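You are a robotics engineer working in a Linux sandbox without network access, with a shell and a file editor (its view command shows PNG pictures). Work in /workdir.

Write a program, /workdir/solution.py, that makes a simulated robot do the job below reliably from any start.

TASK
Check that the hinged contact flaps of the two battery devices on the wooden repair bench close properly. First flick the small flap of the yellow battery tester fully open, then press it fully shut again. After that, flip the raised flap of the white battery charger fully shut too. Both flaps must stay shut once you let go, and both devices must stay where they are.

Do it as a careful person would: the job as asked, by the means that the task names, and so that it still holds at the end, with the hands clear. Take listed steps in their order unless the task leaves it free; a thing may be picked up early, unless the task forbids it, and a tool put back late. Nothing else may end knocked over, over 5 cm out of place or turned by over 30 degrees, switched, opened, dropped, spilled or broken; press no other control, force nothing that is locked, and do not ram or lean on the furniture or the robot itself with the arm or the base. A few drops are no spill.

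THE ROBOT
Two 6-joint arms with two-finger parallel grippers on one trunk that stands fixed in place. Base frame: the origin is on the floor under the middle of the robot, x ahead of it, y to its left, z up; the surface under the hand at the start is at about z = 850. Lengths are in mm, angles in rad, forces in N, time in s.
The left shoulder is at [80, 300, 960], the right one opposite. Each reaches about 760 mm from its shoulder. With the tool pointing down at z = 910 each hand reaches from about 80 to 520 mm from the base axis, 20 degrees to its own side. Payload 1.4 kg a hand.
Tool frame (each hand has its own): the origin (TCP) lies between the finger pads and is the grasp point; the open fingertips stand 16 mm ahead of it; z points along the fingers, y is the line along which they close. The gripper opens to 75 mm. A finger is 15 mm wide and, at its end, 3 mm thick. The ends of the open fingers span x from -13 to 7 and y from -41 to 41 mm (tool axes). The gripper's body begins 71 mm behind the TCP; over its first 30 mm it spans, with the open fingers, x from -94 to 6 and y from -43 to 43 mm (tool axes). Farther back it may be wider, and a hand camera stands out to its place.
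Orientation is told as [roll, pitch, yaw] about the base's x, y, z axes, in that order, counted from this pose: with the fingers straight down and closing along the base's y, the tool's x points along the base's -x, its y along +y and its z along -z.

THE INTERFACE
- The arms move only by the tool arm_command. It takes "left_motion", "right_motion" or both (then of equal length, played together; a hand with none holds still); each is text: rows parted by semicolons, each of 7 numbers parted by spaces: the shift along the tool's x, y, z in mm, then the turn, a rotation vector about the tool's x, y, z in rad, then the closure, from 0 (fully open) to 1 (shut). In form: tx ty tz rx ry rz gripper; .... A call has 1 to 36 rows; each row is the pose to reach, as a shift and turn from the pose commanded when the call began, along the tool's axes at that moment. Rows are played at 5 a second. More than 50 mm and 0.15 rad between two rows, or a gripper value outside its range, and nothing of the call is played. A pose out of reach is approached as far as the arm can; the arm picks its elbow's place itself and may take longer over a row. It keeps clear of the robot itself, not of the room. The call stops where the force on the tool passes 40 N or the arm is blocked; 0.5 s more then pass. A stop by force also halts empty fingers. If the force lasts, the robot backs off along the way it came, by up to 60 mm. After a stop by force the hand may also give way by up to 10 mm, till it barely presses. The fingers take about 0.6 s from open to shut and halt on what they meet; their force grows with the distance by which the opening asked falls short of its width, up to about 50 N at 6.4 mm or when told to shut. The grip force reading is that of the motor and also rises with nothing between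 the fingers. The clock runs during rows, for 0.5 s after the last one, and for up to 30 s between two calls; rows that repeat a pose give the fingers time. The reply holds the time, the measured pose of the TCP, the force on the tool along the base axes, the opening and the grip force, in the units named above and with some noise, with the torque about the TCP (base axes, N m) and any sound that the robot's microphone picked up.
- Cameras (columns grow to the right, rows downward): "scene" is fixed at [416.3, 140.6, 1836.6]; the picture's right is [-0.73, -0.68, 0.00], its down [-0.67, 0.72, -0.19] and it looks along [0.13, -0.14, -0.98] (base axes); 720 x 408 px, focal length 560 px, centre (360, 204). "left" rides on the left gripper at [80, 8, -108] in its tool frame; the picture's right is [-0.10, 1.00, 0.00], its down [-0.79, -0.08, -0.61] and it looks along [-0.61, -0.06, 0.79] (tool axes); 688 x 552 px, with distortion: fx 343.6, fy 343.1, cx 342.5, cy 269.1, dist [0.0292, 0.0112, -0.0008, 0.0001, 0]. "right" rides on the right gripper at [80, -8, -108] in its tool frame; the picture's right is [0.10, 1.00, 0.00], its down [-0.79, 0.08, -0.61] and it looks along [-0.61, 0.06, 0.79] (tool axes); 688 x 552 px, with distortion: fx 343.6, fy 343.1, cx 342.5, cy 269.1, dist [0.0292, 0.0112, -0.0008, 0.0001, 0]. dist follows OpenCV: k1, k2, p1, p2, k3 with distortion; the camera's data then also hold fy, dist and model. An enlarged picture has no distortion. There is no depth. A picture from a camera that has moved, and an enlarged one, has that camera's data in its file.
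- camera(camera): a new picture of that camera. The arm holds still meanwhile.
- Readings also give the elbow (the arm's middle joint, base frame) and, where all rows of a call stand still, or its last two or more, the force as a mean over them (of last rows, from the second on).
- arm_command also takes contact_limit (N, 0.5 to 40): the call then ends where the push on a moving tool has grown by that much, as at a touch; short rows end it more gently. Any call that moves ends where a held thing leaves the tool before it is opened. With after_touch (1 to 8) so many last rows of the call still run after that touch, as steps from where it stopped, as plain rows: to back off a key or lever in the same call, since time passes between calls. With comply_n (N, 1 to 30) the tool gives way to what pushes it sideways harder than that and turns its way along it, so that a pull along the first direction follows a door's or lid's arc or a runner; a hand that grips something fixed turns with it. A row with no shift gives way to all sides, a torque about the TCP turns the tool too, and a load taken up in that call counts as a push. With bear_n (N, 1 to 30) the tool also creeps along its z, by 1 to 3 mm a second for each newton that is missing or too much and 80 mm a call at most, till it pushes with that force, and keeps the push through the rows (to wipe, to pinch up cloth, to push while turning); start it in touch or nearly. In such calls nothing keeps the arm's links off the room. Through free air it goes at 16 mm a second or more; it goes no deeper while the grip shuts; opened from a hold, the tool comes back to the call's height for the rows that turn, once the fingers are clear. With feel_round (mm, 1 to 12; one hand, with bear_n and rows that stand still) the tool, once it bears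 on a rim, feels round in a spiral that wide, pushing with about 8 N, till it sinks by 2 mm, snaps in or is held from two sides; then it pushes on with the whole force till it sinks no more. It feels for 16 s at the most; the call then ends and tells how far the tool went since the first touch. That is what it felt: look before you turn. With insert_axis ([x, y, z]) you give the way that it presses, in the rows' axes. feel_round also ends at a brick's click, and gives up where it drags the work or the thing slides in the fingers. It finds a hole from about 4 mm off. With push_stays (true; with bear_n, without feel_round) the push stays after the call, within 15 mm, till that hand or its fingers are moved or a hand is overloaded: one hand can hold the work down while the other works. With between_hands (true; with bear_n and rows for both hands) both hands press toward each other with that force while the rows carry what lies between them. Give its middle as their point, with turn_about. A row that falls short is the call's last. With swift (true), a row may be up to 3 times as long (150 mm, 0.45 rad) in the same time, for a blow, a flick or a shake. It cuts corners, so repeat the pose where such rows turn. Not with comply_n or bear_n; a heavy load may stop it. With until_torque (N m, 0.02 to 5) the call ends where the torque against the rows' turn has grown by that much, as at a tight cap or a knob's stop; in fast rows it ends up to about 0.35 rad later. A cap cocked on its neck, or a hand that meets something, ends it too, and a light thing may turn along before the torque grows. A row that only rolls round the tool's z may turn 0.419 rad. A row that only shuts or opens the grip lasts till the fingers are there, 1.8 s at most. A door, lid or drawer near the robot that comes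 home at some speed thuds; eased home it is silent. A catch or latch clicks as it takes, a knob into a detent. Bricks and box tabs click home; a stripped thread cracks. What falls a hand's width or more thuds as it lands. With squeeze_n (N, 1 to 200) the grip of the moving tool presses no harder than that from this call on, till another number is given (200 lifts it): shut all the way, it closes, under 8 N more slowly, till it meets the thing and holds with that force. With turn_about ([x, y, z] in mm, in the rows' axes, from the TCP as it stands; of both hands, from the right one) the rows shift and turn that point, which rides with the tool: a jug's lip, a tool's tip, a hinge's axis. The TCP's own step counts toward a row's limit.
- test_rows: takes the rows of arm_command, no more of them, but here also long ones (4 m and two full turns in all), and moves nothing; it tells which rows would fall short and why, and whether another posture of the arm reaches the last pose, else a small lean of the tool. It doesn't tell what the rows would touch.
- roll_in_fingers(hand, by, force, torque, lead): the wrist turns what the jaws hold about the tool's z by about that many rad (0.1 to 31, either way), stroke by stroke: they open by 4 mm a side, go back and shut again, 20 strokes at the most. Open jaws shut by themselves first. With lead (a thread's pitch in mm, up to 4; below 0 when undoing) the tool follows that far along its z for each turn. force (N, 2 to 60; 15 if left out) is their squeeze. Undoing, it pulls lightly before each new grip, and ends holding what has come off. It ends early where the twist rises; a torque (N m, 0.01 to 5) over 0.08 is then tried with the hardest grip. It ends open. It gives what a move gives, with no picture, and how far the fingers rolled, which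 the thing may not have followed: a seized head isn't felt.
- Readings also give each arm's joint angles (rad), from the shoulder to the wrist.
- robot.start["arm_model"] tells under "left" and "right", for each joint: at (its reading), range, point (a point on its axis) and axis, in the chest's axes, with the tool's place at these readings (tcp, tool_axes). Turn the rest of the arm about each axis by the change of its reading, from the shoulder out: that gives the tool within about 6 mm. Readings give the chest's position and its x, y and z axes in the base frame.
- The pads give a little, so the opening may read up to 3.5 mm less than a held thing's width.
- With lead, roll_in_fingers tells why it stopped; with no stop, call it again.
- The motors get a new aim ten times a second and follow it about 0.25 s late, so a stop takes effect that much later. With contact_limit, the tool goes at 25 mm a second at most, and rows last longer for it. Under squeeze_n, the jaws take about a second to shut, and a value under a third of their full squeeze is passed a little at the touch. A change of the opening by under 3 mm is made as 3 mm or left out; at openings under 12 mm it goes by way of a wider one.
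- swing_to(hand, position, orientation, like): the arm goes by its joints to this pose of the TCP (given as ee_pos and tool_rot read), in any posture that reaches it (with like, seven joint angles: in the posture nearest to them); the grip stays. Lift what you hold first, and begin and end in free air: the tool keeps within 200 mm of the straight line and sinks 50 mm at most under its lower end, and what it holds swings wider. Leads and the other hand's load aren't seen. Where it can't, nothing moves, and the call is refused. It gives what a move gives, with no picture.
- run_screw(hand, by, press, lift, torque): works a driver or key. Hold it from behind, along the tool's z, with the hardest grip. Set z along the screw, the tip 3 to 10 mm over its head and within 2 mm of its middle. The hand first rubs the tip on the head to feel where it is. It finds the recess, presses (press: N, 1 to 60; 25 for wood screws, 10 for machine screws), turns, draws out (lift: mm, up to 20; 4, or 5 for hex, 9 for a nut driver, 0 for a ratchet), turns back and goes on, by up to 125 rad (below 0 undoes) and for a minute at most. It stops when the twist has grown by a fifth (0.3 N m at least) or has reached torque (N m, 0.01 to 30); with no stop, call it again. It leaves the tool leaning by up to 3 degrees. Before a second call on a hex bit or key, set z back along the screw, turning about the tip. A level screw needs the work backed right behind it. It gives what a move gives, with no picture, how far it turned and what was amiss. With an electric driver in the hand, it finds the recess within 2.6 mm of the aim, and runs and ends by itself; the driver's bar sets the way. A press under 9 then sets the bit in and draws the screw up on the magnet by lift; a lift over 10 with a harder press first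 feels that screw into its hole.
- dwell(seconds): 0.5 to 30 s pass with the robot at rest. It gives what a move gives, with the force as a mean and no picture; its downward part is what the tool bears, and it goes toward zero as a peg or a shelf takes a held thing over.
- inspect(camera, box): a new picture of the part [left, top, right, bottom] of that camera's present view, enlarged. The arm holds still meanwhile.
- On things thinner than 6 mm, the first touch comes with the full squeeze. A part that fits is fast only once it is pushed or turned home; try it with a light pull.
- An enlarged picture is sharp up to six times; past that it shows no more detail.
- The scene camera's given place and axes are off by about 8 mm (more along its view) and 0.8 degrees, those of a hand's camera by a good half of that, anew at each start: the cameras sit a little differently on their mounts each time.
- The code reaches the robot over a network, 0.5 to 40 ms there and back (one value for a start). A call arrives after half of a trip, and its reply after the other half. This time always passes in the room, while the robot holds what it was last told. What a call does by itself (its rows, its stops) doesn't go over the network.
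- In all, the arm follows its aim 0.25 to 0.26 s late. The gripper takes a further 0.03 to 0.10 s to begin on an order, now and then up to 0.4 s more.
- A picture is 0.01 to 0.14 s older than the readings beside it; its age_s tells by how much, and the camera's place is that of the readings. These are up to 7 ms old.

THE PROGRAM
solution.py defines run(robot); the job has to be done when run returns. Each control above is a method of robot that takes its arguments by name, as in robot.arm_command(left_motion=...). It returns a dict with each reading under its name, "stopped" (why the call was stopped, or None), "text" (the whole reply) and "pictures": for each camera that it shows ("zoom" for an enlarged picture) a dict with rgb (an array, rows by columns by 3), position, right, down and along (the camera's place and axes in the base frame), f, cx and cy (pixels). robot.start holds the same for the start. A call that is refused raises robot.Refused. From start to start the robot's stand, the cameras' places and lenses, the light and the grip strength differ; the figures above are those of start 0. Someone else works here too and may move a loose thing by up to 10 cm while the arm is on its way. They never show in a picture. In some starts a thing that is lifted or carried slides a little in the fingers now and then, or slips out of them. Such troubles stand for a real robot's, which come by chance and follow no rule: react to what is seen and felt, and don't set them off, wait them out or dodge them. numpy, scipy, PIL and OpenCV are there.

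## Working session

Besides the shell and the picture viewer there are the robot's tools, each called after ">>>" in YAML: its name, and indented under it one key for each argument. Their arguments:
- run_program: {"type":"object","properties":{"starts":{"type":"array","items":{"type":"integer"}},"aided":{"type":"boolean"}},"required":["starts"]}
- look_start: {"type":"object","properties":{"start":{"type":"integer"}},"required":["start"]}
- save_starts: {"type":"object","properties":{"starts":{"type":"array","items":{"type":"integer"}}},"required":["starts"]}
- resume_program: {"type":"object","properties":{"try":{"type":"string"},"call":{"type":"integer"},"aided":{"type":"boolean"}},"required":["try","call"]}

Start 0 reads:
t: 0.0
left_ee_pos: [398.1, 300.5, 885.6]
left_tool_rot: [0.008, -0.005, -0.007]
left_wrist_force: [-0.4, 0.2, 0.5]
left_wrist_torque: [0.01, -0.02, -0.01]
left_gripper_width: 74.9
left_grasp_force: 0.0
left_joint angles: [0.003, 0.464, 0.0, 1.627, 1.045, 1.58, -0.003]
left_elbow: [198.2, 299.9, 1195.9]
right_ee_pos: [398.2, -300.6, 884.4]
right_tool_rot: [-0.007, -0.003, 0.008]
right_wrist_force: [-0.4, -0.3, -0.4]
right_wrist_torque: [-0.01, -0.03, -0.02]
right_gripper_width: 74.9
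right_grasp_force: 0.1
right_joint angles: [0.002, 0.468, 0.0, 1.627, 1.042, 1.578, -0.007]
right_elbow: [198.9, -299.9, 1196.0]
chest position: [0.1, 0.1, 960.0]
chest axes: [[1.0, 0.0, 0.0], [0.0, 1.0, 0.0], [0.0, 0.0, 1.0]]
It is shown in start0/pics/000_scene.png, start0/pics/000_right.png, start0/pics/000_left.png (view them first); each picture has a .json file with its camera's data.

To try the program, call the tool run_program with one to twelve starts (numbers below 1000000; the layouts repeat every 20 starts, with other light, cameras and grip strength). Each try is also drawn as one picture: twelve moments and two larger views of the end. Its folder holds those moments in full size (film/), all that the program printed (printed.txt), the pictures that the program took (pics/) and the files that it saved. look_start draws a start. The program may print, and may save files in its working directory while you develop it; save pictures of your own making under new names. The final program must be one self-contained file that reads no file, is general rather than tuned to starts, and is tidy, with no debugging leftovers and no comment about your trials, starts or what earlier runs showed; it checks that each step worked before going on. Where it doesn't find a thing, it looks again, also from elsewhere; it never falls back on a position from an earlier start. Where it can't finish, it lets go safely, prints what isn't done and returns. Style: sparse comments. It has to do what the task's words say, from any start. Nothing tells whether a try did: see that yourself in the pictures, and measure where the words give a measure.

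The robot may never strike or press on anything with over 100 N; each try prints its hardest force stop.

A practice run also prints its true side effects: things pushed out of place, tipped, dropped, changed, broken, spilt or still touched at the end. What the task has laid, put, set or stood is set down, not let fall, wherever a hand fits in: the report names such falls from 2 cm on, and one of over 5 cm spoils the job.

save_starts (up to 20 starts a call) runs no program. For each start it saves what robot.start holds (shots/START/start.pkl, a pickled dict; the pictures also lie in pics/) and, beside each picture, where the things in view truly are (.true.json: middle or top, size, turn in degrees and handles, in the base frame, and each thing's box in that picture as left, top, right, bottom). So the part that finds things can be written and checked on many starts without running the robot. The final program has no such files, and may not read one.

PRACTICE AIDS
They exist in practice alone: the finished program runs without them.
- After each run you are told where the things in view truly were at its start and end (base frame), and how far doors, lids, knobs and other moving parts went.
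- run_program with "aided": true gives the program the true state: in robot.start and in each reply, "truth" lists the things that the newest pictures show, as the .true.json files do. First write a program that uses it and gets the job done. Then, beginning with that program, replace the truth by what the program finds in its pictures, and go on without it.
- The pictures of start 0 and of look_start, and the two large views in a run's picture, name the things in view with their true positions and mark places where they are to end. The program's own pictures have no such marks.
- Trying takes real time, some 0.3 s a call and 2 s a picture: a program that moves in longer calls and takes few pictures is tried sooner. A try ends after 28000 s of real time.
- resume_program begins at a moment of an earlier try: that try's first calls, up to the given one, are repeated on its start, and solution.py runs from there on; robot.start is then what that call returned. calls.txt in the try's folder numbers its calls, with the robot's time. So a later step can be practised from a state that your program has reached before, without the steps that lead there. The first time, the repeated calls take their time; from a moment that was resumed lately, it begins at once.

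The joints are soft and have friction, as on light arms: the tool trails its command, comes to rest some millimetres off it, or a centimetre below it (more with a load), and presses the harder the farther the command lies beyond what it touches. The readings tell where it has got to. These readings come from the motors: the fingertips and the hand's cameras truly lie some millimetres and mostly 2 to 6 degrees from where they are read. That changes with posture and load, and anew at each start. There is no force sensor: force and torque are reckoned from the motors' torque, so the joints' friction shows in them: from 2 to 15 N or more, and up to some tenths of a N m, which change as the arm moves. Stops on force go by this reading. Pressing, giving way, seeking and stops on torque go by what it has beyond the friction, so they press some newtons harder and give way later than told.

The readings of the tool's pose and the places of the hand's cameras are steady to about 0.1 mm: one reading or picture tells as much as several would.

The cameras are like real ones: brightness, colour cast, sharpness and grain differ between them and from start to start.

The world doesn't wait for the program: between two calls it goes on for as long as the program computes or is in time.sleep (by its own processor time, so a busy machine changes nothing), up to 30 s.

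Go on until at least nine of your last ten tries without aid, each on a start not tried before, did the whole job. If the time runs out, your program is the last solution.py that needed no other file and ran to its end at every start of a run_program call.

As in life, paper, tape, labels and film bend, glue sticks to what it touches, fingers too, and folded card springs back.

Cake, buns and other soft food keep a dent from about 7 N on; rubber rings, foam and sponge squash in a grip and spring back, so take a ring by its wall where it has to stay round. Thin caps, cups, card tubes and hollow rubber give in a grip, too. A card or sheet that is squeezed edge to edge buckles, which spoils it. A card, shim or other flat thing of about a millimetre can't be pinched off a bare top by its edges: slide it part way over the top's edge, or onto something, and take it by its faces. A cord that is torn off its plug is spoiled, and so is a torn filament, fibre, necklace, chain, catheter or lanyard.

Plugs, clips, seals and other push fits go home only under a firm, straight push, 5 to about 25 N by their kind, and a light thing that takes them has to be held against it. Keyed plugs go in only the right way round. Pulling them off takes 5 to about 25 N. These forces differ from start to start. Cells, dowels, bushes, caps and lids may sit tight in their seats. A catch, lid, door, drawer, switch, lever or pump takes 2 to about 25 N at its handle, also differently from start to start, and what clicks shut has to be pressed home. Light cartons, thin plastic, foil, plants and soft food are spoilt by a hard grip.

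```bash
cd /workdir; ls -laR . | head -50; cat start0/pics/*.json; nproc; free -g; python3 -c "import cv2, scipy, numpy; print(cv2.__version__, scipy.__version__, numpy.__version__)"; pip list 2>/dev/null
```

```text
.:
total 16
drwxr-xr-x  4 agent agent 4096 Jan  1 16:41 .
drwxr-xr-x 22 root  root  4096 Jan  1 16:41 ..
drwxr-xr-x  2 agent agent 4096 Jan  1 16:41 pics
drwxr-xr-x  3 agent agent 4096 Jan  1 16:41 start0

./pics:
total 8
drwxr-xr-x 2 agent agent 4096 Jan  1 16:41 .
drwxr-xr-x 4 agent agent 4096 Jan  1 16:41 ..

./start0:
total 12
drwxr-xr-x 3 agent agent 4096 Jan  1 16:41 .
drwxr-xr-x 4 agent agent 4096 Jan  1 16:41 ..
drwxr-xr-x 2 agent agent 4096 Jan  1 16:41 pics

./start0/pics:
total 1360
drwxr-xr-x 2 agent agent   4096 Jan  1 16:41 .
drwxr-xr-x 3 agent agent   4096 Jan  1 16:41 ..
-rw-r--r-- 1 agent agent    273 Jan  1  1970 000_left.json
-rw-r--r-- 1 agent agent 406511 Jan  1  1970 000_left.png
-rw-r--r-- 1 agent agent    273 Jan  1  1970 000_right.json
-rw-r--r-- 1 agent agent 515967 Jan  1  1970 000_right.png
-rw-r--r-- 1 agent agent    192 Jan  1  1970 000_scene.json
-rw-r--r-- 1 agent agent 443761 Jan  1  1970 000_scene.png
{"position": [317.1, 308.1, 992.7], "right": [0.1044, 0.9945, 0.0087], "down": [0.784, -0.0876, 0.6146], "along": [0.6119, -0.0573, -0.7889], "f": 343.6, "cx": 342.5, "cy": 269.1, "fy": 343.1, "dist": [0.0292, 0.0112, -0.0008, 0.0001, 0], "model": "radial", "age_s": 0.092}{"position": [318.1, -308.4, 990.5], "right": [-0.1064, 0.9943, -0.0062], "down": [0.7851, 0.0878, 0.6131], "along": [0.6102, 0.0603, -0.79], "f": 343.6, "cx": 342.5, "cy": 269.1, "fy": 343.1, "dist": [0.0292, 0.0112, -0.0008, 0.0001, 0], "model": "radial", "age_s": 0.109}{"position": [416.3, 140.6, 1836.6], "right": [-0.7304, -0.683, 0.0], "down": [-0.67, 0.7166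, -0.194], "along": [0.1325, -0.1417, -0.981], "f": 560.5, "cx": 360.0, "cy": 204.0, "age_s": 0.112}2
               total        used        free      shared  buff/cache   available
Mem:               3           0           3           0           0           3
Swap:              0           0           0
4.12.0 1.16.1 2.3.5
```

View /workdir/start0/pics/000_scene.png

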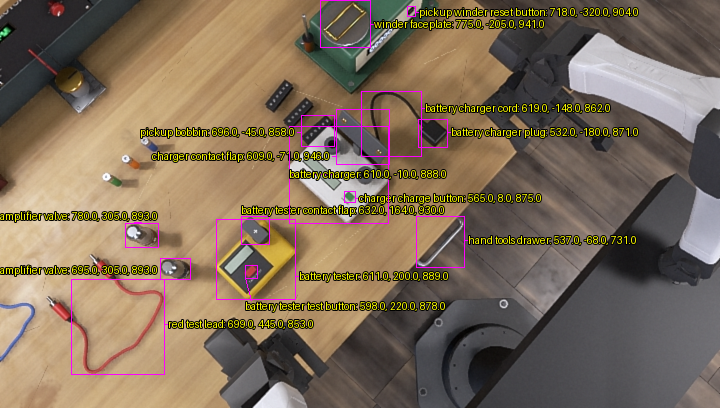

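View /workdir/start0/pics/000_left.png

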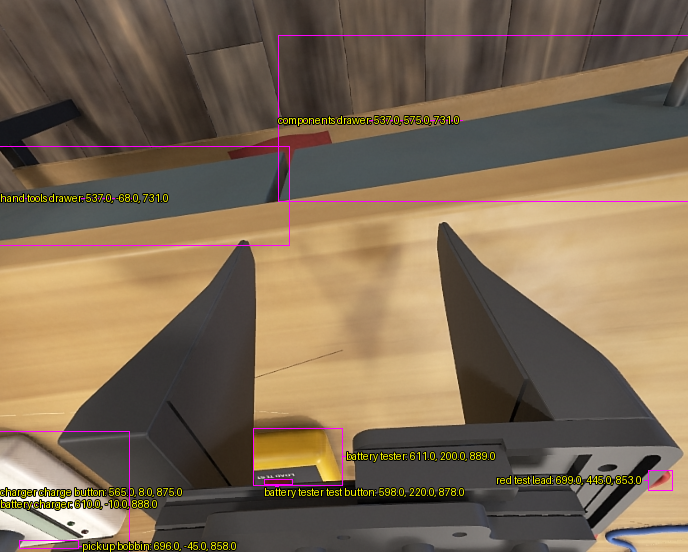

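View /workdir/start0/pics/000_right.png

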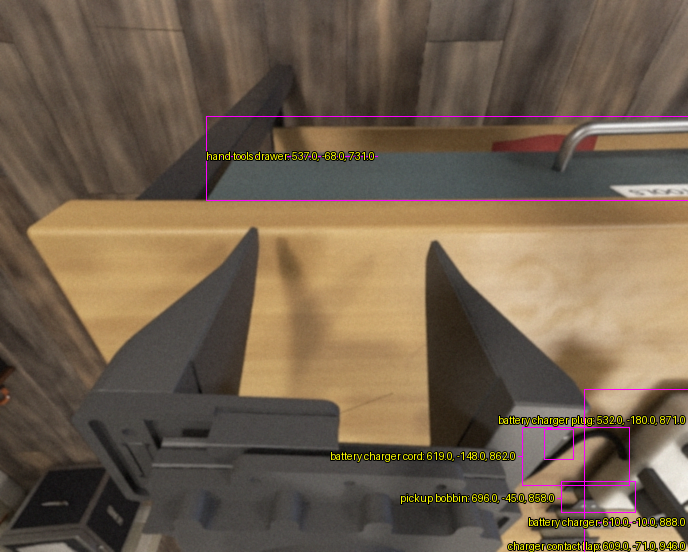

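>>> save_starts:
  starts: [0,1,2,3,4,5,6,7,8,9,10,11,12,13,14,15,16,17,18,19]

```text
shots/0: start.pkl, pics/000_scene.true.json, pics/000_right.true.json, pics/000_left.true.json
shots/1: start.pkl, pics/000_scene.true.json, pics/000_right.true.json, pics/000_left.true.json
shots/2: start.pkl, pics/000_scene.true.json, pics/000_right.true.json, pics/000_left.true.json
shots/3: start.pkl, pics/000_scene.true.json, pics/000_right.true.json, pics/000_left.true.json
shots/4: start.pkl, pics/000_scene.true.json, pics/000_right.true.json, pics/000_left.true.json
shots/5: start.pkl, pics/000_scene.true.json, pics/000_right.true.json, pics/000_left.true.json
shots/6: start.pkl, pics/000_scene.true.json, pics/000_right.true.json, pics/000_left.true.json
shots/7: start.pkl, pics/000_scene.true.json, pics/000_right.true.json, pics/000_left.true.json
shots/8: start.pkl, pics/000_scene.true.json, pics/000_right.true.json, pics/000_left.true.json
shots/9: start.pkl, pics/000_scene.true.json, pics/000_right.true.json, pics/000_left.true.json
shots/10: start.pkl, pics/000_scene.true.json, pics/000_right.true.json, pics/000_left.true.json
shots/11: start.pkl, pics/000_scene.true.json, pics/000_right.true.json, pics/000_left.true.json
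shots/12: start.pkl, pics/000_scene.true.json, pics/000_right.true.json, pics/000_left.true.json
shots/13: start.pkl, pics/000_scene.true.json, pics/000_right.true.json, pics/000_left.true.json
shots/14: start.pkl, pics/000_scene.true.json, pics/000_right.true.json, pics/000_left.true.json
shots/15: start.pkl, pics/000_scene.true.json, pics/000_right.true.json, pics/000_left.true.json
shots/16: start.pkl, pics/000_scene.true.json, pics/000_right.true.json, pics/000_left.true.json
shots/17: start.pkl, pics/000_scene.true.json, pics/000_right.true.json, pics/000_left.true.json
shots/18: start.pkl, pics/000_scene.true.json, pics/000_right.true.json, pics/000_left.true.json
shots/19: start.pkl, pics/000_scene.true.json, pics/000_right.true.json, pics/000_left.true.json
```

```bash
cd /workdir; ls -R shots/0; cat shots/0/pics/000_scene.true.json; python3 -c "
import pickle
d=pickle.load(open('shots/0/start.pkl','rb'))
for k,v in d.items():
    if k=='pictures':
        for c,p in v.items(): print(c,{a:(b if a!='rgb' else b.shape) for a,b in p.items()})
    else: print(k,v)
"
```

```text
shots/0:
pics
start.pkl

shots/0/pics:
000_left.json
000_left.png
000_left.true.json
000_right.json
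000_right.png
000_right.true.json
000_scene.json
000_scene.png
000_scene.true.json
{"time_s": 0.0, "things": [{"name": "battery tester contact flap", "centre": [632.0, 164.0, 930.0], "handles": [[612.0, 164.0, 929.0]], "moves": "turns", "axis": [0.0, 1.0, 0.0], "pivot": [652.0, 164.0, 931.0], "now": -3.0, "shut_open": [0.0, 115.0], "box": [241, 216, 269, 244]}, {"name": "charger contact flap", "centre": [609.0, -71.0, 946.0], "handles": [[609.0, -79.0, 964.0]], "moves": "turns", "axis": [1.0, 0.0, 0.01], "pivot": [609.0, -62.0, 928.0], "now": 115.0, "shut_open": [0.0, 115.0], "box": [336, 109, 389, 164]}, {"name": "battery charger plug", "centre": [532.0, -180.0, 871.0], "size": [36.0, 40.0, 43.0], "yaw": 89.0, "tilt": 6, "foot_top_z": [848.0, 895.0], "box": [418, 119, 447, 147]}, {"name": "battery tester test button", "centre": [598.0, 220.0, 878.0], "handles": [[598.0, 220.0, 881.0]], "moves": "slides", "axis": [0.0, 0.0, -1.0], "now": -0.0, "shut_open": [0.0, 3.0], "box": [245, 265, 257, 278]}, {"name": "battery tester", "centre": [611.0, 200.0, 889.0], "size": [120.0, 86.0, 78.0], "yaw": -90.0, "tilt": 0, "foot_top_z": [850.0, 928.0], "box": [216, 219, 295, 299]}, {"name": "battery charger cord", "centre": [619.0, -148.0, 862.0], "corners": [[563.0, -181.0, 879.0], [650.0, -190.0, 857.0], [658.0, -153.0, 862.0], [598.0, -74.0, 857.0]], "top_z": 879.0, "box": [361, 91, 421, 156]}, {"name": "amplifier valve", "centre": [695.0, 305.0, 893.0], "size": [32.0, 32.0, 87.0], "yaw": -90.0, "tilt": 0, "foot_top_z": [850.0, 937.0], "box": [160, 258, 190, 279]}, {"name": "hand tools drawer", "centre": [537.0, -68.0, 731.0], "handles": [[382.0, -68.0, 740.0]], "moves": "slides", "axis": [-1.0, 0.0, 0.0], "now": 0.0, "shut_open": [0.0, 300.0], "box": [416, 216, 464, 267]}, {"name":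 "pickup winder reset button", "centre": [718.0, -320.0, 904.0], "handles": [[714.0, -320.0, 904.0]], "moves": "slides", "axis": [1.0, 0.0, 0.0], "now": -0.0, "shut_open": [0.0, 3.0], "box": [407, 6, 415, 16]}, {"name": "red test lead", "centre": [699.0, 445.0, 853.0], "corners": [[678.0, 528.0, 853.0], [685.0, 360.0, 853.0], [766.0, 395.0, 856.0], [766.0, 495.0, 856.0]], "top_z": 856.0, "box": [71, 279, 164, 374]}, {"name": "charger charge button", "centre": [565.0, 8.0, 875.0], "handles": [[565.0, 8.0, 878.0]], "moves": "slides", "axis": [0.01, 0.0, -1.0], "now": -0.0, "shut_open": [0.0, 3.0], "box": [344, 191, 355, 202]}, {"name": "components drawer", "centre": [537.0, 575.0, 731.0], "handles": [[382.0, 575.0, 740.0]], "moves": "slides", "axis": [-1.0, 0.0, 0.0], "now": 0.0, "shut_open": [0.0, 300.0]}, {"name": "battery charger", "centre": [610.0, -10.0, 888.0], "size": [150.0, 110.0, 74.0], "yaw": 180.0, "tilt": 1, "foot_top_z": [850.0, 926.0], "box": [289, 126, 388, 223]}, {"name": "amplifier valve", "centre": [780.0, 305.0, 893.0], "size": [32.0, 32.0, 87.0], "yaw": -90.0, "tilt": 0, "foot_top_z": [850.0, 937.0], "box": [125, 223, 158, 247]}, {"name": "winder faceplate", "centre": [775.0, -205.0, 941.0], "moves": "turns", "axis": [0.0, 0.0, -1.0], "pivot": [775.0, -205.0, 940.0], "now": 0.0, "shut_open": [0.0, 360.0], "box": [320, 0, 370, 47]}, {"name": "pickup bobbin", "centre": [696.0, -45.0, 858.0], "size": [62.0, 20.0, 16.0], "yaw": -94.0, "tilt": 0, "foot_top_z": [850.0, 866.0], "box": [301, 115, 334, 146]}]}stopped None
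text t: 0.0
left_ee_pos: [398.1, 300.5, 885.6]
left_tool_rot: [0.008, -0.005, -0.007]
left_wrist_force: [-0.4, 0.2, 0.5]
left_wrist_torque: [0.01, -0.02, -0.01]
left_gripper_width: 74.9
left_grasp_force: 0.0
left_joint angles: [0.003, 0.464, 0.0, 1.627, 1.045, 1.58, -0.003]
left_elbow: [198.2, 299.9, 1195.9]
right_ee_pos: [398.2, -300.6, 884.4]
right_tool_rot: [-0.007, -0.003, 0.008]
right_wrist_force: [-0.4, -0.3, -0.4]
right_wrist_torque: [-0.01, -0.03, -0.02]
right_gripper_width: 74.9
right_grasp_force: 0.1
right_joint angles: [0.002, 0.468, 0.0, 1.627, 1.042, 1.578, -0.007]
right_elbow: [198.9, -299.9, 1196.0]
chest position: [0.1, 0.1, 960.0]
chest axes: [[1.0, 0.0, 0.0], [0.0, 1.0, 0.0], [0.0, 0.0, 1.0]]
t 0.0
left_ee_pos [398.1, 300.5, 885.6]
left_tool_rot [0.008, -0.005, -0.007]
left_wrist_force [-0.4, 0.2, 0.5]
left_wrist_torque [0.01, -0.02, -0.01]
left_gripper_width 74.9
left_grasp_force 0.0
left_joint angles [0.003, 0.464, 0.0, 1.627, 1.045, 1.58, -0.003]
left_elbow [198.2, 299.9, 1195.9]
right_ee_pos [398.2, -300.6, 884.4]
right_tool_rot [-0.007, -0.003, 0.008]
right_wrist_force [-0.4, -0.3, -0.4]
right_wrist_torque [-0.01, -0.03, -0.02]
right_gripper_width 74.9
right_grasp_force 0.1
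right_joint angles [0.002, 0.468, 0.0, 1.627, 1.042, 1.578, -0.007]
right_elbow [198.9, -299.9, 1196.0]
chest position [0.1, 0.1, 960.0]
chest axes [[1.0, 0.0, 0.0], [0.0, 1.0, 0.0], [0.0, 0.0, 1.0]]
scene {'position': array([ 416.3,  140.6, 1836.6]), 'right': array([-0.7304, -0.683 ,  0.    ]), 'down': array([-0.67  ,  0.7166, -0.194 ]), 'along': array([ 0.1325, -0.1417, -0.981 ]), 'f': 560.5, 'cx': 360.0, 'cy': 204.0, 'age_s': 0.112, 'rgb': (408, 720, 3)}
right {'position': array([ 318.1, -308.4,  990.5]), 'right': array([-0.1064,  0.9943, -0.0062]), 'down': array([0.7851, 0.0878, 0.6131]), 'along': array([ 0.6102,  0.0603, -0.79  ]), 'f': 343.6, 'cx': 342.5, 'cy': 269.1, 'fy': 343.1, 'dist': array([ 0.0292,  0.0112, -0.0008,  0.0001,  0.    ]), 'model': 'radial', 'age_s': 0.109, 'rgb': (552, 688, 3)}
left {'position': array([317.1, 308.1, 992.7]), 'right': array([0.1044, 0.9945, 0.0087]), 'down': array([ 0.784 , -0.0876,  0.6146]), 'along': array([ 0.6119, -0.0573, -0.7889]), 'f': 343.6, 'cx': 342.5, 'cy': 269.1, 'fy': 343.1, 'dist': array([ 0.0292,  0.0112, -0.0008,  0.0001,  0.    ]), 'model': 'radial', 'age_s': 0.092, 'rgb': (552, 688, 3)}
arm_model {'left': {'at': [0.00332, 0.46478, 0.0, 1.62612, 1.0451, 1.57882, -0.00401], 'range': [[-2.58309, 3.01942], [-1.53589, 2.05949], [0.0, 0.0], [0.03491, 3.05433], [-1.53589, 1.53589], [0.03491, 3.10669], [-2.05949, 2.05949]], 'point': [[60.0, 300.0, -40.9], [80.0, 299.9, 0.0], [80.0, 299.9, 0.0], [198.3, 299.5, 236.0], [440.8, 298.7, 166.3], [480.7, 298.6, 92.5], [441.4, 299.0, 57.0]], 'axis': [[0.0, 0.0, -1.0], [0.0033, 1.0, 0.0], [0.0, 0.0, 0.0], [0.0033, 1.0, 0.0], [0.0033, 1.0, 0.0], [1.0, -0.0033, 0.0055], [-0.0055, -0.0081, 1.0]], 'slides': [False, False, False, False, False, False, False], 'tcp': [398.1, 300.4, -74.3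], 'tool_axes': [[-1.0, 0.0074, -0.0055], [0.0073, 0.9999, 0.0081], [0.0055, 0.0081, -1.0]]}, 'right': {'at': [0.00192, 0.46827, 0.0, 1.62734, 1.04231, 1.57708, -0.00646], 'range': [[-2.58309, 3.01942], [-1.53589, 2.05949], [0.0, 0.0], [0.03491, 3.05433], [-1.53589, 1.53589], [0.03491, 3.10669], [-2.05949, 2.05949]], 'point': [[60.0, -300.0, -40.9], [80.0, -299.9, 0.0], [80.0, -299.9, 0.0], [199.2, -299.7, 235.6], [441.2, -299.3, 164.7], [481.0, -299.2, 90.9], [441.7, -299.5, 55.4]], 'axis': [[0.0, 0.0, 1.0], [-0.0019, 1.0, 0.0], [0.0, 0.0, 0.0], [-0.0019, 1.0, 0.0], [-0.0019, 1.0, 0.0], [-1.0, -0.0019, -0.0037], [0.0037, -0.0063, -1.0]], 'slides': [False, False, False, False, False, False, False], 'tcp': [398.1, -300.7, -75.7], 'tool_axes': [[-1.0, -0.0083, -0.0037], [-0.0082, 0.9999, -0.0063], [0.0037, -0.0063, -1.0]]}}
```

```bash
cd /workdir; cat > summ.py <<'E'
import json,pickle,numpy as np
from PIL import Image
for s in range(20):
    t=json.load(open(f'shots/{s}/pics/000_scene.true.json'))['things']
    d=pickle.load(open(f'shots/{s}/start.pkl','rb'))
    p=d['pictures']['scene']
    print('==',s,'cam',p['position'],p['along'],p['f'],p['rgb'].shape, d['left_ee_pos'],d['right_ee_pos'])
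    for x in t:
        if x['name'] in('battery tester','battery charger'): print('  ',x['name'],x['centre'],x['size'],x['yaw'],x['tilt'],x['foot_top_z'],x.get('box'))
        if 'flap' in x['name']: print('  ',x['name'],x['centre'],'h',x['handles'],'ax',x['axis'],'piv',x['pivot'],x['now'],x['shut_open'])
ims=[Image.open(f'shots/{s}/pics/000_scene.png') for s in range(20)]
for k in range(4):
    W=Image.new('RGB',(1440,408*3))
    for i,im in enumerate(ims[k*6:k*6+6]): W.paste(im,((i%2)*720,(i//2)*408))
    W.save(f'/tmp/m{k}.png')
E
python3 summ.py
```

```text
== 0 cam [ 416.3  140.6 1836.6] [ 0.1325 -0.1417 -0.981 ] 560.5 (408, 720, 3) [398.1, 300.5, 885.6] [398.2, -300.6, 884.4]
   battery tester contact flap [632.0, 164.0, 930.0] h [[612.0, 164.0, 929.0]] ax [0.0, 1.0, 0.0] piv [652.0, 164.0, 931.0] -3.0 [0.0, 115.0]
   charger contact flap [609.0, -71.0, 946.0] h [[609.0, -79.0, 964.0]] ax [1.0, 0.0, 0.01] piv [609.0, -62.0, 928.0] 115.0 [0.0, 115.0]
   battery tester [611.0, 200.0, 889.0] [120.0, 86.0, 78.0] -90.0 0 [850.0, 928.0] [216, 219, 295, 299]
   battery charger [610.0, -10.0, 888.0] [150.0, 110.0, 74.0] 180.0 1 [850.0, 926.0] [289, 126, 388, 223]
== 1 cam [ 600.9 -302.8 1788.1] [-0.12    0.3873 -0.9141] 560.5 (408, 720, 3) [397.5, 300.7, 885.3] [397.9, -299.4, 884.3]
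   battery tester contact flap [632.0, 114.0, 930.0] h [[612.0, 114.0, 929.0]] ax [0.0, 1.0, 0.0] piv [652.0, 114.0, 931.0] -3.0 [0.0, 115.0]
   charger contact flap [609.0, -121.0, 946.0] h [[609.0, -129.0, 964.0]] ax [1.0, 0.0, 0.01] piv [609.0, -112.0, 928.0] 115.0 [0.0, 115.0]
   battery tester [611.0, 150.0, 889.0] [120.0, 86.0, 78.0] -90.0 0 [850.0, 928.0] [415, 153, 476, 224]
   battery charger [610.0, -60.0, 888.0] [150.0, 110.0, 74.0] 180.0 1 [850.0, 926.0] [361, 255, 466, 343]
== 2 cam [ 498.7  123.5 1844.5] [ 0.0342 -0.2422 -0.9696] 560.5 (408, 720, 3) [400.2, 299.4, 894.8] [397.3, -299.6, 884.4]
   battery tester contact flap [632.0, 64.0, 930.0] h [[612.0, 64.0, 929.0]] ax [0.0, 1.0, 0.0] piv [652.0, 64.0, 931.0] -3.0 [0.0, 115.0]
   charger contact flap [609.0, -171.0, 946.0] h [[609.0, -179.0, 964.0]] ax [1.0, 0.0, 0.01] piv [609.0, -162.0, 928.0] 115.0 [0.0, 115.0]
   battery charger [610.0, -110.0, 888.0] [150.0, 110.0, 74.0] 180.0 1 [850.0, 926.0] [272, 170, 362, 242]
   battery tester [611.0, 100.0, 889.0] [120.0, 86.0, 78.0] -90.0 0 [850.0, 928.0] [268, 285, 327, 361]
== 3 cam [ 460.5  -51.3 1852.8] [ 0.0606  0.1318 -0.9894] 560.5 (408, 720, 3) [398.2, 300.6, 884.8] [398.4, -303.3, 884.5]
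   battery tester contact flap [632.0, 164.0, 930.0] h [[612.0, 164.0, 929.0]] ax [0.0, 1.0, 0.0] piv [652.0, 164.0, 931.0] -3.0 [0.0, 115.0]
   charger contact flap [609.0, -71.0, 946.0] h [[609.0, -79.0, 964.0]] ax [1.0, 0.0, 0.01] piv [609.0, -62.0, 928.0] 115.0 [0.0, 115.0]
   battery tester [611.0, 200.0, 889.0] [120.0, 86.0, 78.0] -90.0 0 [850.0, 928.0] [340, 88, 408, 163]
   battery charger [610.0, -10.0, 888.0] [150.0, 110.0, 74.0] 180.0 1 [850.0, 926.0] [374, 185, 474, 274]
== 4 cam [ 434.8  220.8 1823. ] [ 0.1205 -0.3097 -0.9432] 560.5 (408, 720, 3) [397.4, 302.9, 885.8] [394.2, -300.9, 884.7]
   battery tester contact flap [632.0, 114.0, 930.0] h [[612.0, 114.0, 929.0]] ax [0.0, 1.0, 0.0] piv [652.0, 114.0, 931.0] -3.0 [0.0, 115.0]
   charger contact flap [609.0, -121.0, 946.0] h [[609.0, -129.0, 964.0]] ax [1.0, 0.0, 0.01] piv [609.0, -112.0, 928.0] 115.0 [0.0, 115.0]
   battery tester [611.0, 150.0, 889.0] [120.0, 86.0, 78.0] -90.0 0 [850.0, 928.0] [242, 286, 314, 369]
   battery charger [610.0, -60.0, 888.0] [150.0, 110.0, 74.0] 180.0 1 [850.0, 926.0] [276, 177, 373, 258]
== 5 cam [ 262.3   58.1 1811.4] [ 0.3017 -0.1075 -0.9473] 560.5 (408, 720, 3) [399.4, 297.4, 885.1] [397.7, -300.5, 882.5]
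   battery tester contact flap [632.0, 64.0, 930.0] h [[612.0, 64.0, 929.0]] ax [0.0, 1.0, 0.0] piv [652.0, 64.0, 931.0] -3.0 [0.0, 115.0]
   charger contact flap [609.0, -171.0, 946.0] h [[609.0, -179.0, 964.0]] ax [1.0, 0.0, 0.01] piv [609.0, -162.0, 928.0] 115.0 [0.0, 115.0]
   battery charger [610.0, -110.0, 888.0] [150.0, 110.0, 74.0] 180.0 1 [850.0, 926.0] [334, 122, 418, 214]
   battery tester [611.0, 100.0, 889.0] [120.0, 86.0, 78.0] -90.0 0 [850.0, 928.0] [225, 172, 303, 236]
== 6 cam [ 566.8  177.1 1833.1] [-0.0982 -0.1973 -0.9754] 560.5 (408, 720, 3) [397.9, 297.9, 890.9] [394.4, -303.5, 884.2]
   battery tester contact flap [632.0, 164.0, 930.0] h [[612.0, 164.0, 929.0]] ax [0.0, 1.0, 0.0] piv [652.0, 164.0, 931.0] -3.0 [0.0, 115.0]
   charger contact flap [609.0, -71.0, 946.0] h [[609.0, -79.0, 964.0]] ax [1.0, 0.0, 0.01] piv [609.0, -62.0, 928.0] 115.0 [0.0, 115.0]
   battery tester [611.0, 200.0, 889.0] [120.0, 86.0, 78.0] -90.0 0 [850.0, 928.0] [310, 307, 384, 394]
   battery charger [610.0, -10.0, 888.0] [150.0, 110.0, 74.0] 180.0 1 [850.0, 926.0] [242, 193, 345, 285]
== 7 cam [ 306.5 -127.7 2177.2] [ 0.1476  0.1266 -0.9809] 560.5 (408, 720, 3) [398.1, 299.9, 885.4] [399.2, -299.3, 884.5]
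   battery tester contact flap [632.0, 114.0, 930.0] h [[612.0, 114.0, 929.0]] ax [0.0, 1.0, 0.0] piv [652.0, 114.0, 931.0] -3.0 [0.0, 115.0]
   charger contact flap [609.0, -121.0, 946.0] h [[609.0, -129.0, 964.0]] ax [1.0, 0.0, 0.01] piv [609.0, -112.0, 928.0] 115.0 [0.0, 115.0]
   battery tester [611.0, 150.0, 889.0] [120.0, 86.0, 78.0] -90.0 0 [850.0, 928.0] [329, 106, 386, 161]
   battery charger [610.0, -60.0, 888.0] [150.0, 110.0, 74.0] 180.0 1 [850.0, 926.0] [388, 151, 461, 225]
== 8 cam [ 379.9 -164.4 1826.7] [ 0.1672  0.1935 -0.9668] 560.5 (408, 720, 3) [399.3, 300.2, 893.3] [401.2, -299.7, 889.6]
   battery tester contact flap [632.0, 64.0, 930.0] h [[612.0, 64.0, 929.0]] ax [0.0, 1.0, 0.0] piv [652.0, 64.0, 931.0] -3.0 [0.0, 115.0]
   charger contact flap [609.0, -171.0, 946.0] h [[609.0, -179.0, 964.0]] ax [1.0, 0.0, 0.01] piv [609.0, -162.0, 928.0] 115.0 [0.0, 115.0]
   battery charger [610.0, -110.0, 888.0] [150.0, 110.0, 74.0] 180.0 1 [850.0, 926.0] [393, 196, 497, 297]
   battery tester [611.0, 100.0, 889.0] [120.0, 86.0, 78.0] -90.0 0 [850.0, 928.0] [328, 123, 403, 197]
== 9 cam [ 614.6   27.4 1849. ] [-0.1545  0.0219 -0.9877] 560.5 (408, 720, 3) [398.1, 300.5, 885.8] [397.8, -303.1, 884.3]
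   battery tester contact flap [632.0, 164.0, 930.0] h [[612.0, 164.0, 929.0]] ax [0.0, 1.0, 0.0] piv [652.0, 164.0, 931.0] -3.0 [0.0, 115.0]
   charger contact flap [609.0, -71.0, 946.0] h [[609.0, -79.0, 964.0]] ax [1.0, 0.0, 0.01] piv [609.0, -62.0, 928.0] 115.0 [0.0, 115.0]
   battery tester [611.0, 200.0, 889.0] [120.0, 86.0, 78.0] -90.0 0 [850.0, 928.0] [420, 252, 495, 309]
   battery charger [610.0, -10.0, 888.0] [150.0, 110.0, 74.0] 180.0 1 [850.0, 926.0] [303, 251, 376, 345]
== 10 cam [ 359.1 -278.5 1788.9] [ 0.2069  0.3913 -0.8967] 560.5 (408, 720, 3) [398.4, 302.6, 885.0] [398.8, -299.5, 884.0]
   battery tester contact flap [632.0, 114.0, 930.0] h [[612.0, 114.0, 929.0]] ax [0.0, 1.0, 0.0] piv [652.0, 114.0, 931.0] -3.0 [0.0, 115.0]
   charger contact flap [609.0, -121.0, 946.0] h [[609.0, -129.0, 964.0]] ax [1.0, 0.0, 0.01] piv [609.0, -112.0, 928.0] 115.0 [0.0, 115.0]
   battery tester [611.0, 150.0, 889.0] [120.0, 86.0, 78.0] -90.0 0 [850.0, 928.0] [338, 145, 406, 216]
   battery charger [610.0, -60.0, 888.0] [150.0, 110.0, 74.0] 180.0 1 [850.0, 926.0] [377, 231, 482, 324]
== 11 cam [ 328.9   13.8 1834.5] [ 0.2562 -0.0326 -0.9661] 560.5 (408, 720, 3) [398.7, 300.9, 885.7] [398.2, -300.5, 884.4]
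   battery tester contact flap [632.0, 64.0, 930.0] h [[612.0, 64.0, 929.0]] ax [0.0, 1.0, 0.0] piv [652.0, 64.0, 931.0] -3.0 [0.0, 115.0]
   charger contact flap [609.0, -171.0, 946.0] h [[609.0, -179.0, 964.0]] ax [1.0, 0.0, 0.01] piv [609.0, -162.0, 928.0] 115.0 [0.0, 115.0]
   battery charger [610.0, -110.0, 888.0] [150.0, 110.0, 74.0] 180.0 1 [850.0, 926.0] [374, 142, 445, 229]
   battery tester [611.0, 100.0, 889.0] [120.0, 86.0, 78.0] -90.0 0 [850.0, 928.0] [258, 172, 329, 225]
== 12 cam [ 655.1  -24.3 1840.6] [-0.2063  0.0996 -0.9734] 560.5 (408, 720, 3) [397.9, 299.6, 884.9] [393.7, -297.0, 884.3]
   battery tester contact flap [632.0, 164.0, 930.0] h [[612.0, 164.0, 929.0]] ax [0.0, 1.0, 0.0] piv [652.0, 164.0, 931.0] -3.0 [0.0, 115.0]
   charger contact flap [609.0, -71.0, 946.0] h [[609.0, -79.0, 964.0]] ax [1.0, 0.0, 0.01] piv [609.0, -62.0, 928.0] 115.0 [0.0, 115.0]
   battery tester [611.0, 200.0, 889.0] [120.0, 86.0, 78.0] -90.0 0 [850.0, 928.0] [424, 224, 505, 295]
   battery charger [610.0, -10.0, 888.0] [150.0, 110.0, 74.0] 180.0 1 [850.0, 926.0] [309, 259, 402, 365]
== 13 cam [ 435.1 -202.3 1823.6] [ 0.0978  0.2885 -0.9525] 560.5 (408, 720, 3) [397.8, 295.9, 885.0] [398.1, -299.6, 884.5]
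   battery tester contact flap [632.0, 114.0, 930.0] h [[612.0, 114.0, 929.0]] ax [0.0, 1.0, 0.0] piv [652.0, 114.0, 931.0] -3.0 [0.0, 115.0]
   charger contact flap [609.0, -121.0, 946.0] h [[609.0, -129.0, 964.0]] ax [1.0, 0.0, 0.01] piv [609.0, -112.0, 928.0] 115.0 [0.0, 115.0]
   battery tester [611.0, 150.0, 889.0] [120.0, 86.0, 78.0] -90.0 0 [850.0, 928.0] [360, 124, 425, 196]
   battery charger [610.0, -60.0, 888.0] [150.0, 110.0, 74.0] 180.0 1 [850.0, 926.0] [383, 224, 486, 311]
== 14 cam [ 524.3  113.8 1848.3] [-0.0185 -0.229  -0.9732] 560.5 (408, 720, 3) [396.5, 302.7, 884.8] [396.9, -300.0, 884.0]
   battery tester contact flap [632.0, 64.0, 930.0] h [[612.0, 64.0, 929.0]] ax [0.0, 1.0, 0.0] piv [652.0, 64.0, 931.0] -3.0 [0.0, 115.0]
   charger contact flap [609.0, -171.0, 946.0] h [[609.0, -179.0, 964.0]] ax [1.0, 0.0, 0.01] piv [609.0, -162.0, 928.0] 115.0 [0.0, 115.0]
   battery charger [610.0, -110.0, 888.0] [150.0, 110.0, 74.0] 180.0 1 [850.0, 926.0] [262, 182, 348, 252]
   battery tester [611.0, 100.0, 889.0] [120.0, 86.0, 78.0] -90.0 0 [850.0, 928.0] [286, 300, 339, 376]
== 15 cam [ 113.3  -56.5 2134.1] [ 0.3581  0.066  -0.9313] 560.5 (408, 720, 3) [397.3, 302.6, 885.4] [399.2, -301.5, 884.3]
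   battery tester contact flap [632.0, 114.0, 930.0] h [[612.0, 114.0, 929.0]] ax [0.0, 1.0, 0.0] piv [652.0, 114.0, 931.0] -3.0 [0.0, 115.0]
   charger contact flap [609.0, -121.0, 946.0] h [[609.0, -129.0, 964.0]] ax [1.0, 0.0, 0.01] piv [609.0, -112.0, 928.0] 115.0 [0.0, 115.0]
   battery tester [611.0, 150.0, 889.0] [120.0, 86.0, 78.0] -90.0 0 [850.0, 928.0] [279, 169, 333, 210]
   battery charger [610.0, -60.0, 888.0] [150.0, 110.0, 74.0] 180.0 1 [850.0, 926.0] [364, 172, 417, 238]
== 16 cam [ 292.4   86.1 1817.1] [ 0.237  -0.1537 -0.9593] 506.9 (408, 720, 3) [397.4, 297.8, 886.0] [398.9, -299.3, 884.5]
   battery tester contact flap [632.0, 64.0, 930.0] h [[612.0, 64.0, 929.0]] ax [0.0, 1.0, 0.0] piv [652.0, 64.0, 931.0] -3.0 [0.0, 115.0]
   charger contact flap [609.0, -171.0, 946.0] h [[609.0, -179.0, 964.0]] ax [1.0, 0.0, 0.01] piv [609.0, -162.0, 928.0] 115.0 [0.0, 115.0]
   battery charger [610.0, -110.0, 888.0] [150.0, 110.0, 74.0] 180.0 1 [850.0, 926.0] [315, 109, 399, 194]
   battery tester [611.0, 100.0, 889.0] [120.0, 86.0, 78.0] -90.0 0 [850.0, 928.0] [232, 174, 304, 239]
== 17 cam [ 320.3 -261.7 1785.3] [ 0.2585  0.3692 -0.8927] 560.5 (408, 720, 3) [396.2, 299.7, 887.2] [398.2, -299.3, 884.4]
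   battery tester contact flap [632.0, 114.0, 930.0] h [[612.0, 114.0, 929.0]] ax [0.0, 1.0, 0.0] piv [652.0, 114.0, 931.0] -3.0 [0.0, 115.0]
   charger contact flap [609.0, -121.0, 946.0] h [[609.0, -129.0, 964.0]] ax [1.0, 0.0, 0.01] piv [609.0, -112.0, 928.0] 115.0 [0.0, 115.0]
   battery tester [611.0, 150.0, 889.0] [120.0, 86.0, 78.0] -90.0 0 [850.0, 928.0] [328, 157, 399, 227]
   battery charger [610.0, -60.0, 888.0] [150.0, 110.0, 74.0] 180.0 1 [850.0, 926.0] [381, 231, 483, 327]
== 18 cam [ 464.7  -68.  1851.4] [ 0.0732  0.0353 -0.9967] 560.5 (408, 720, 3) [398.1, 300.1, 885.1] [393.6, -299.7, 884.4]
   battery tester contact flap [632.0, 64.0, 930.0] h [[612.0, 64.0, 929.0]] ax [0.0, 1.0, 0.0] piv [652.0, 64.0, 931.0] -3.0 [0.0, 115.0]
   charger contact flap [609.0, -171.0, 946.0] h [[609.0, -179.0, 964.0]] ax [1.0, 0.0, 0.01] piv [609.0, -162.0, 928.0] 115.0 [0.0, 115.0]
   battery charger [610.0, -110.0, 888.0] [150.0, 110.0, 74.0] 180.0 1 [850.0, 926.0] [373, 132, 464, 232]
   battery tester [611.0, 100.0, 889.0] [120.0, 86.0, 78.0] -90.0 0 [850.0, 928.0] [273, 96, 351, 165]
== 19 cam [ 328.7 -218.4 1800.9] [ 0.2425  0.2691 -0.9321] 560.5 (408, 720, 3) [399.5, 298.0, 885.5] [397.7, -299.8, 884.4]
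   battery tester contact flap [632.0, 64.0, 930.0] h [[612.0, 64.0, 929.0]] ax [0.0, 1.0, 0.0] piv [652.0, 64.0, 931.0] -3.0 [0.0, 115.0]
   charger contact flap [609.0, -171.0, 946.0] h [[609.0, -179.0, 964.0]] ax [1.0, 0.0, 0.01] piv [609.0, -162.0, 928.0] 115.0 [0.0, 115.0]
   battery charger [610.0, -110.0, 888.0] [150.0, 110.0, 74.0] 180.0 1 [850.0, 926.0] [382, 210, 485, 311]
   battery tester [611.0, 100.0, 889.0] [120.0, 86.0, 78.0] -90.0 0 [850.0, 928.0] [315, 140, 391, 213]
```

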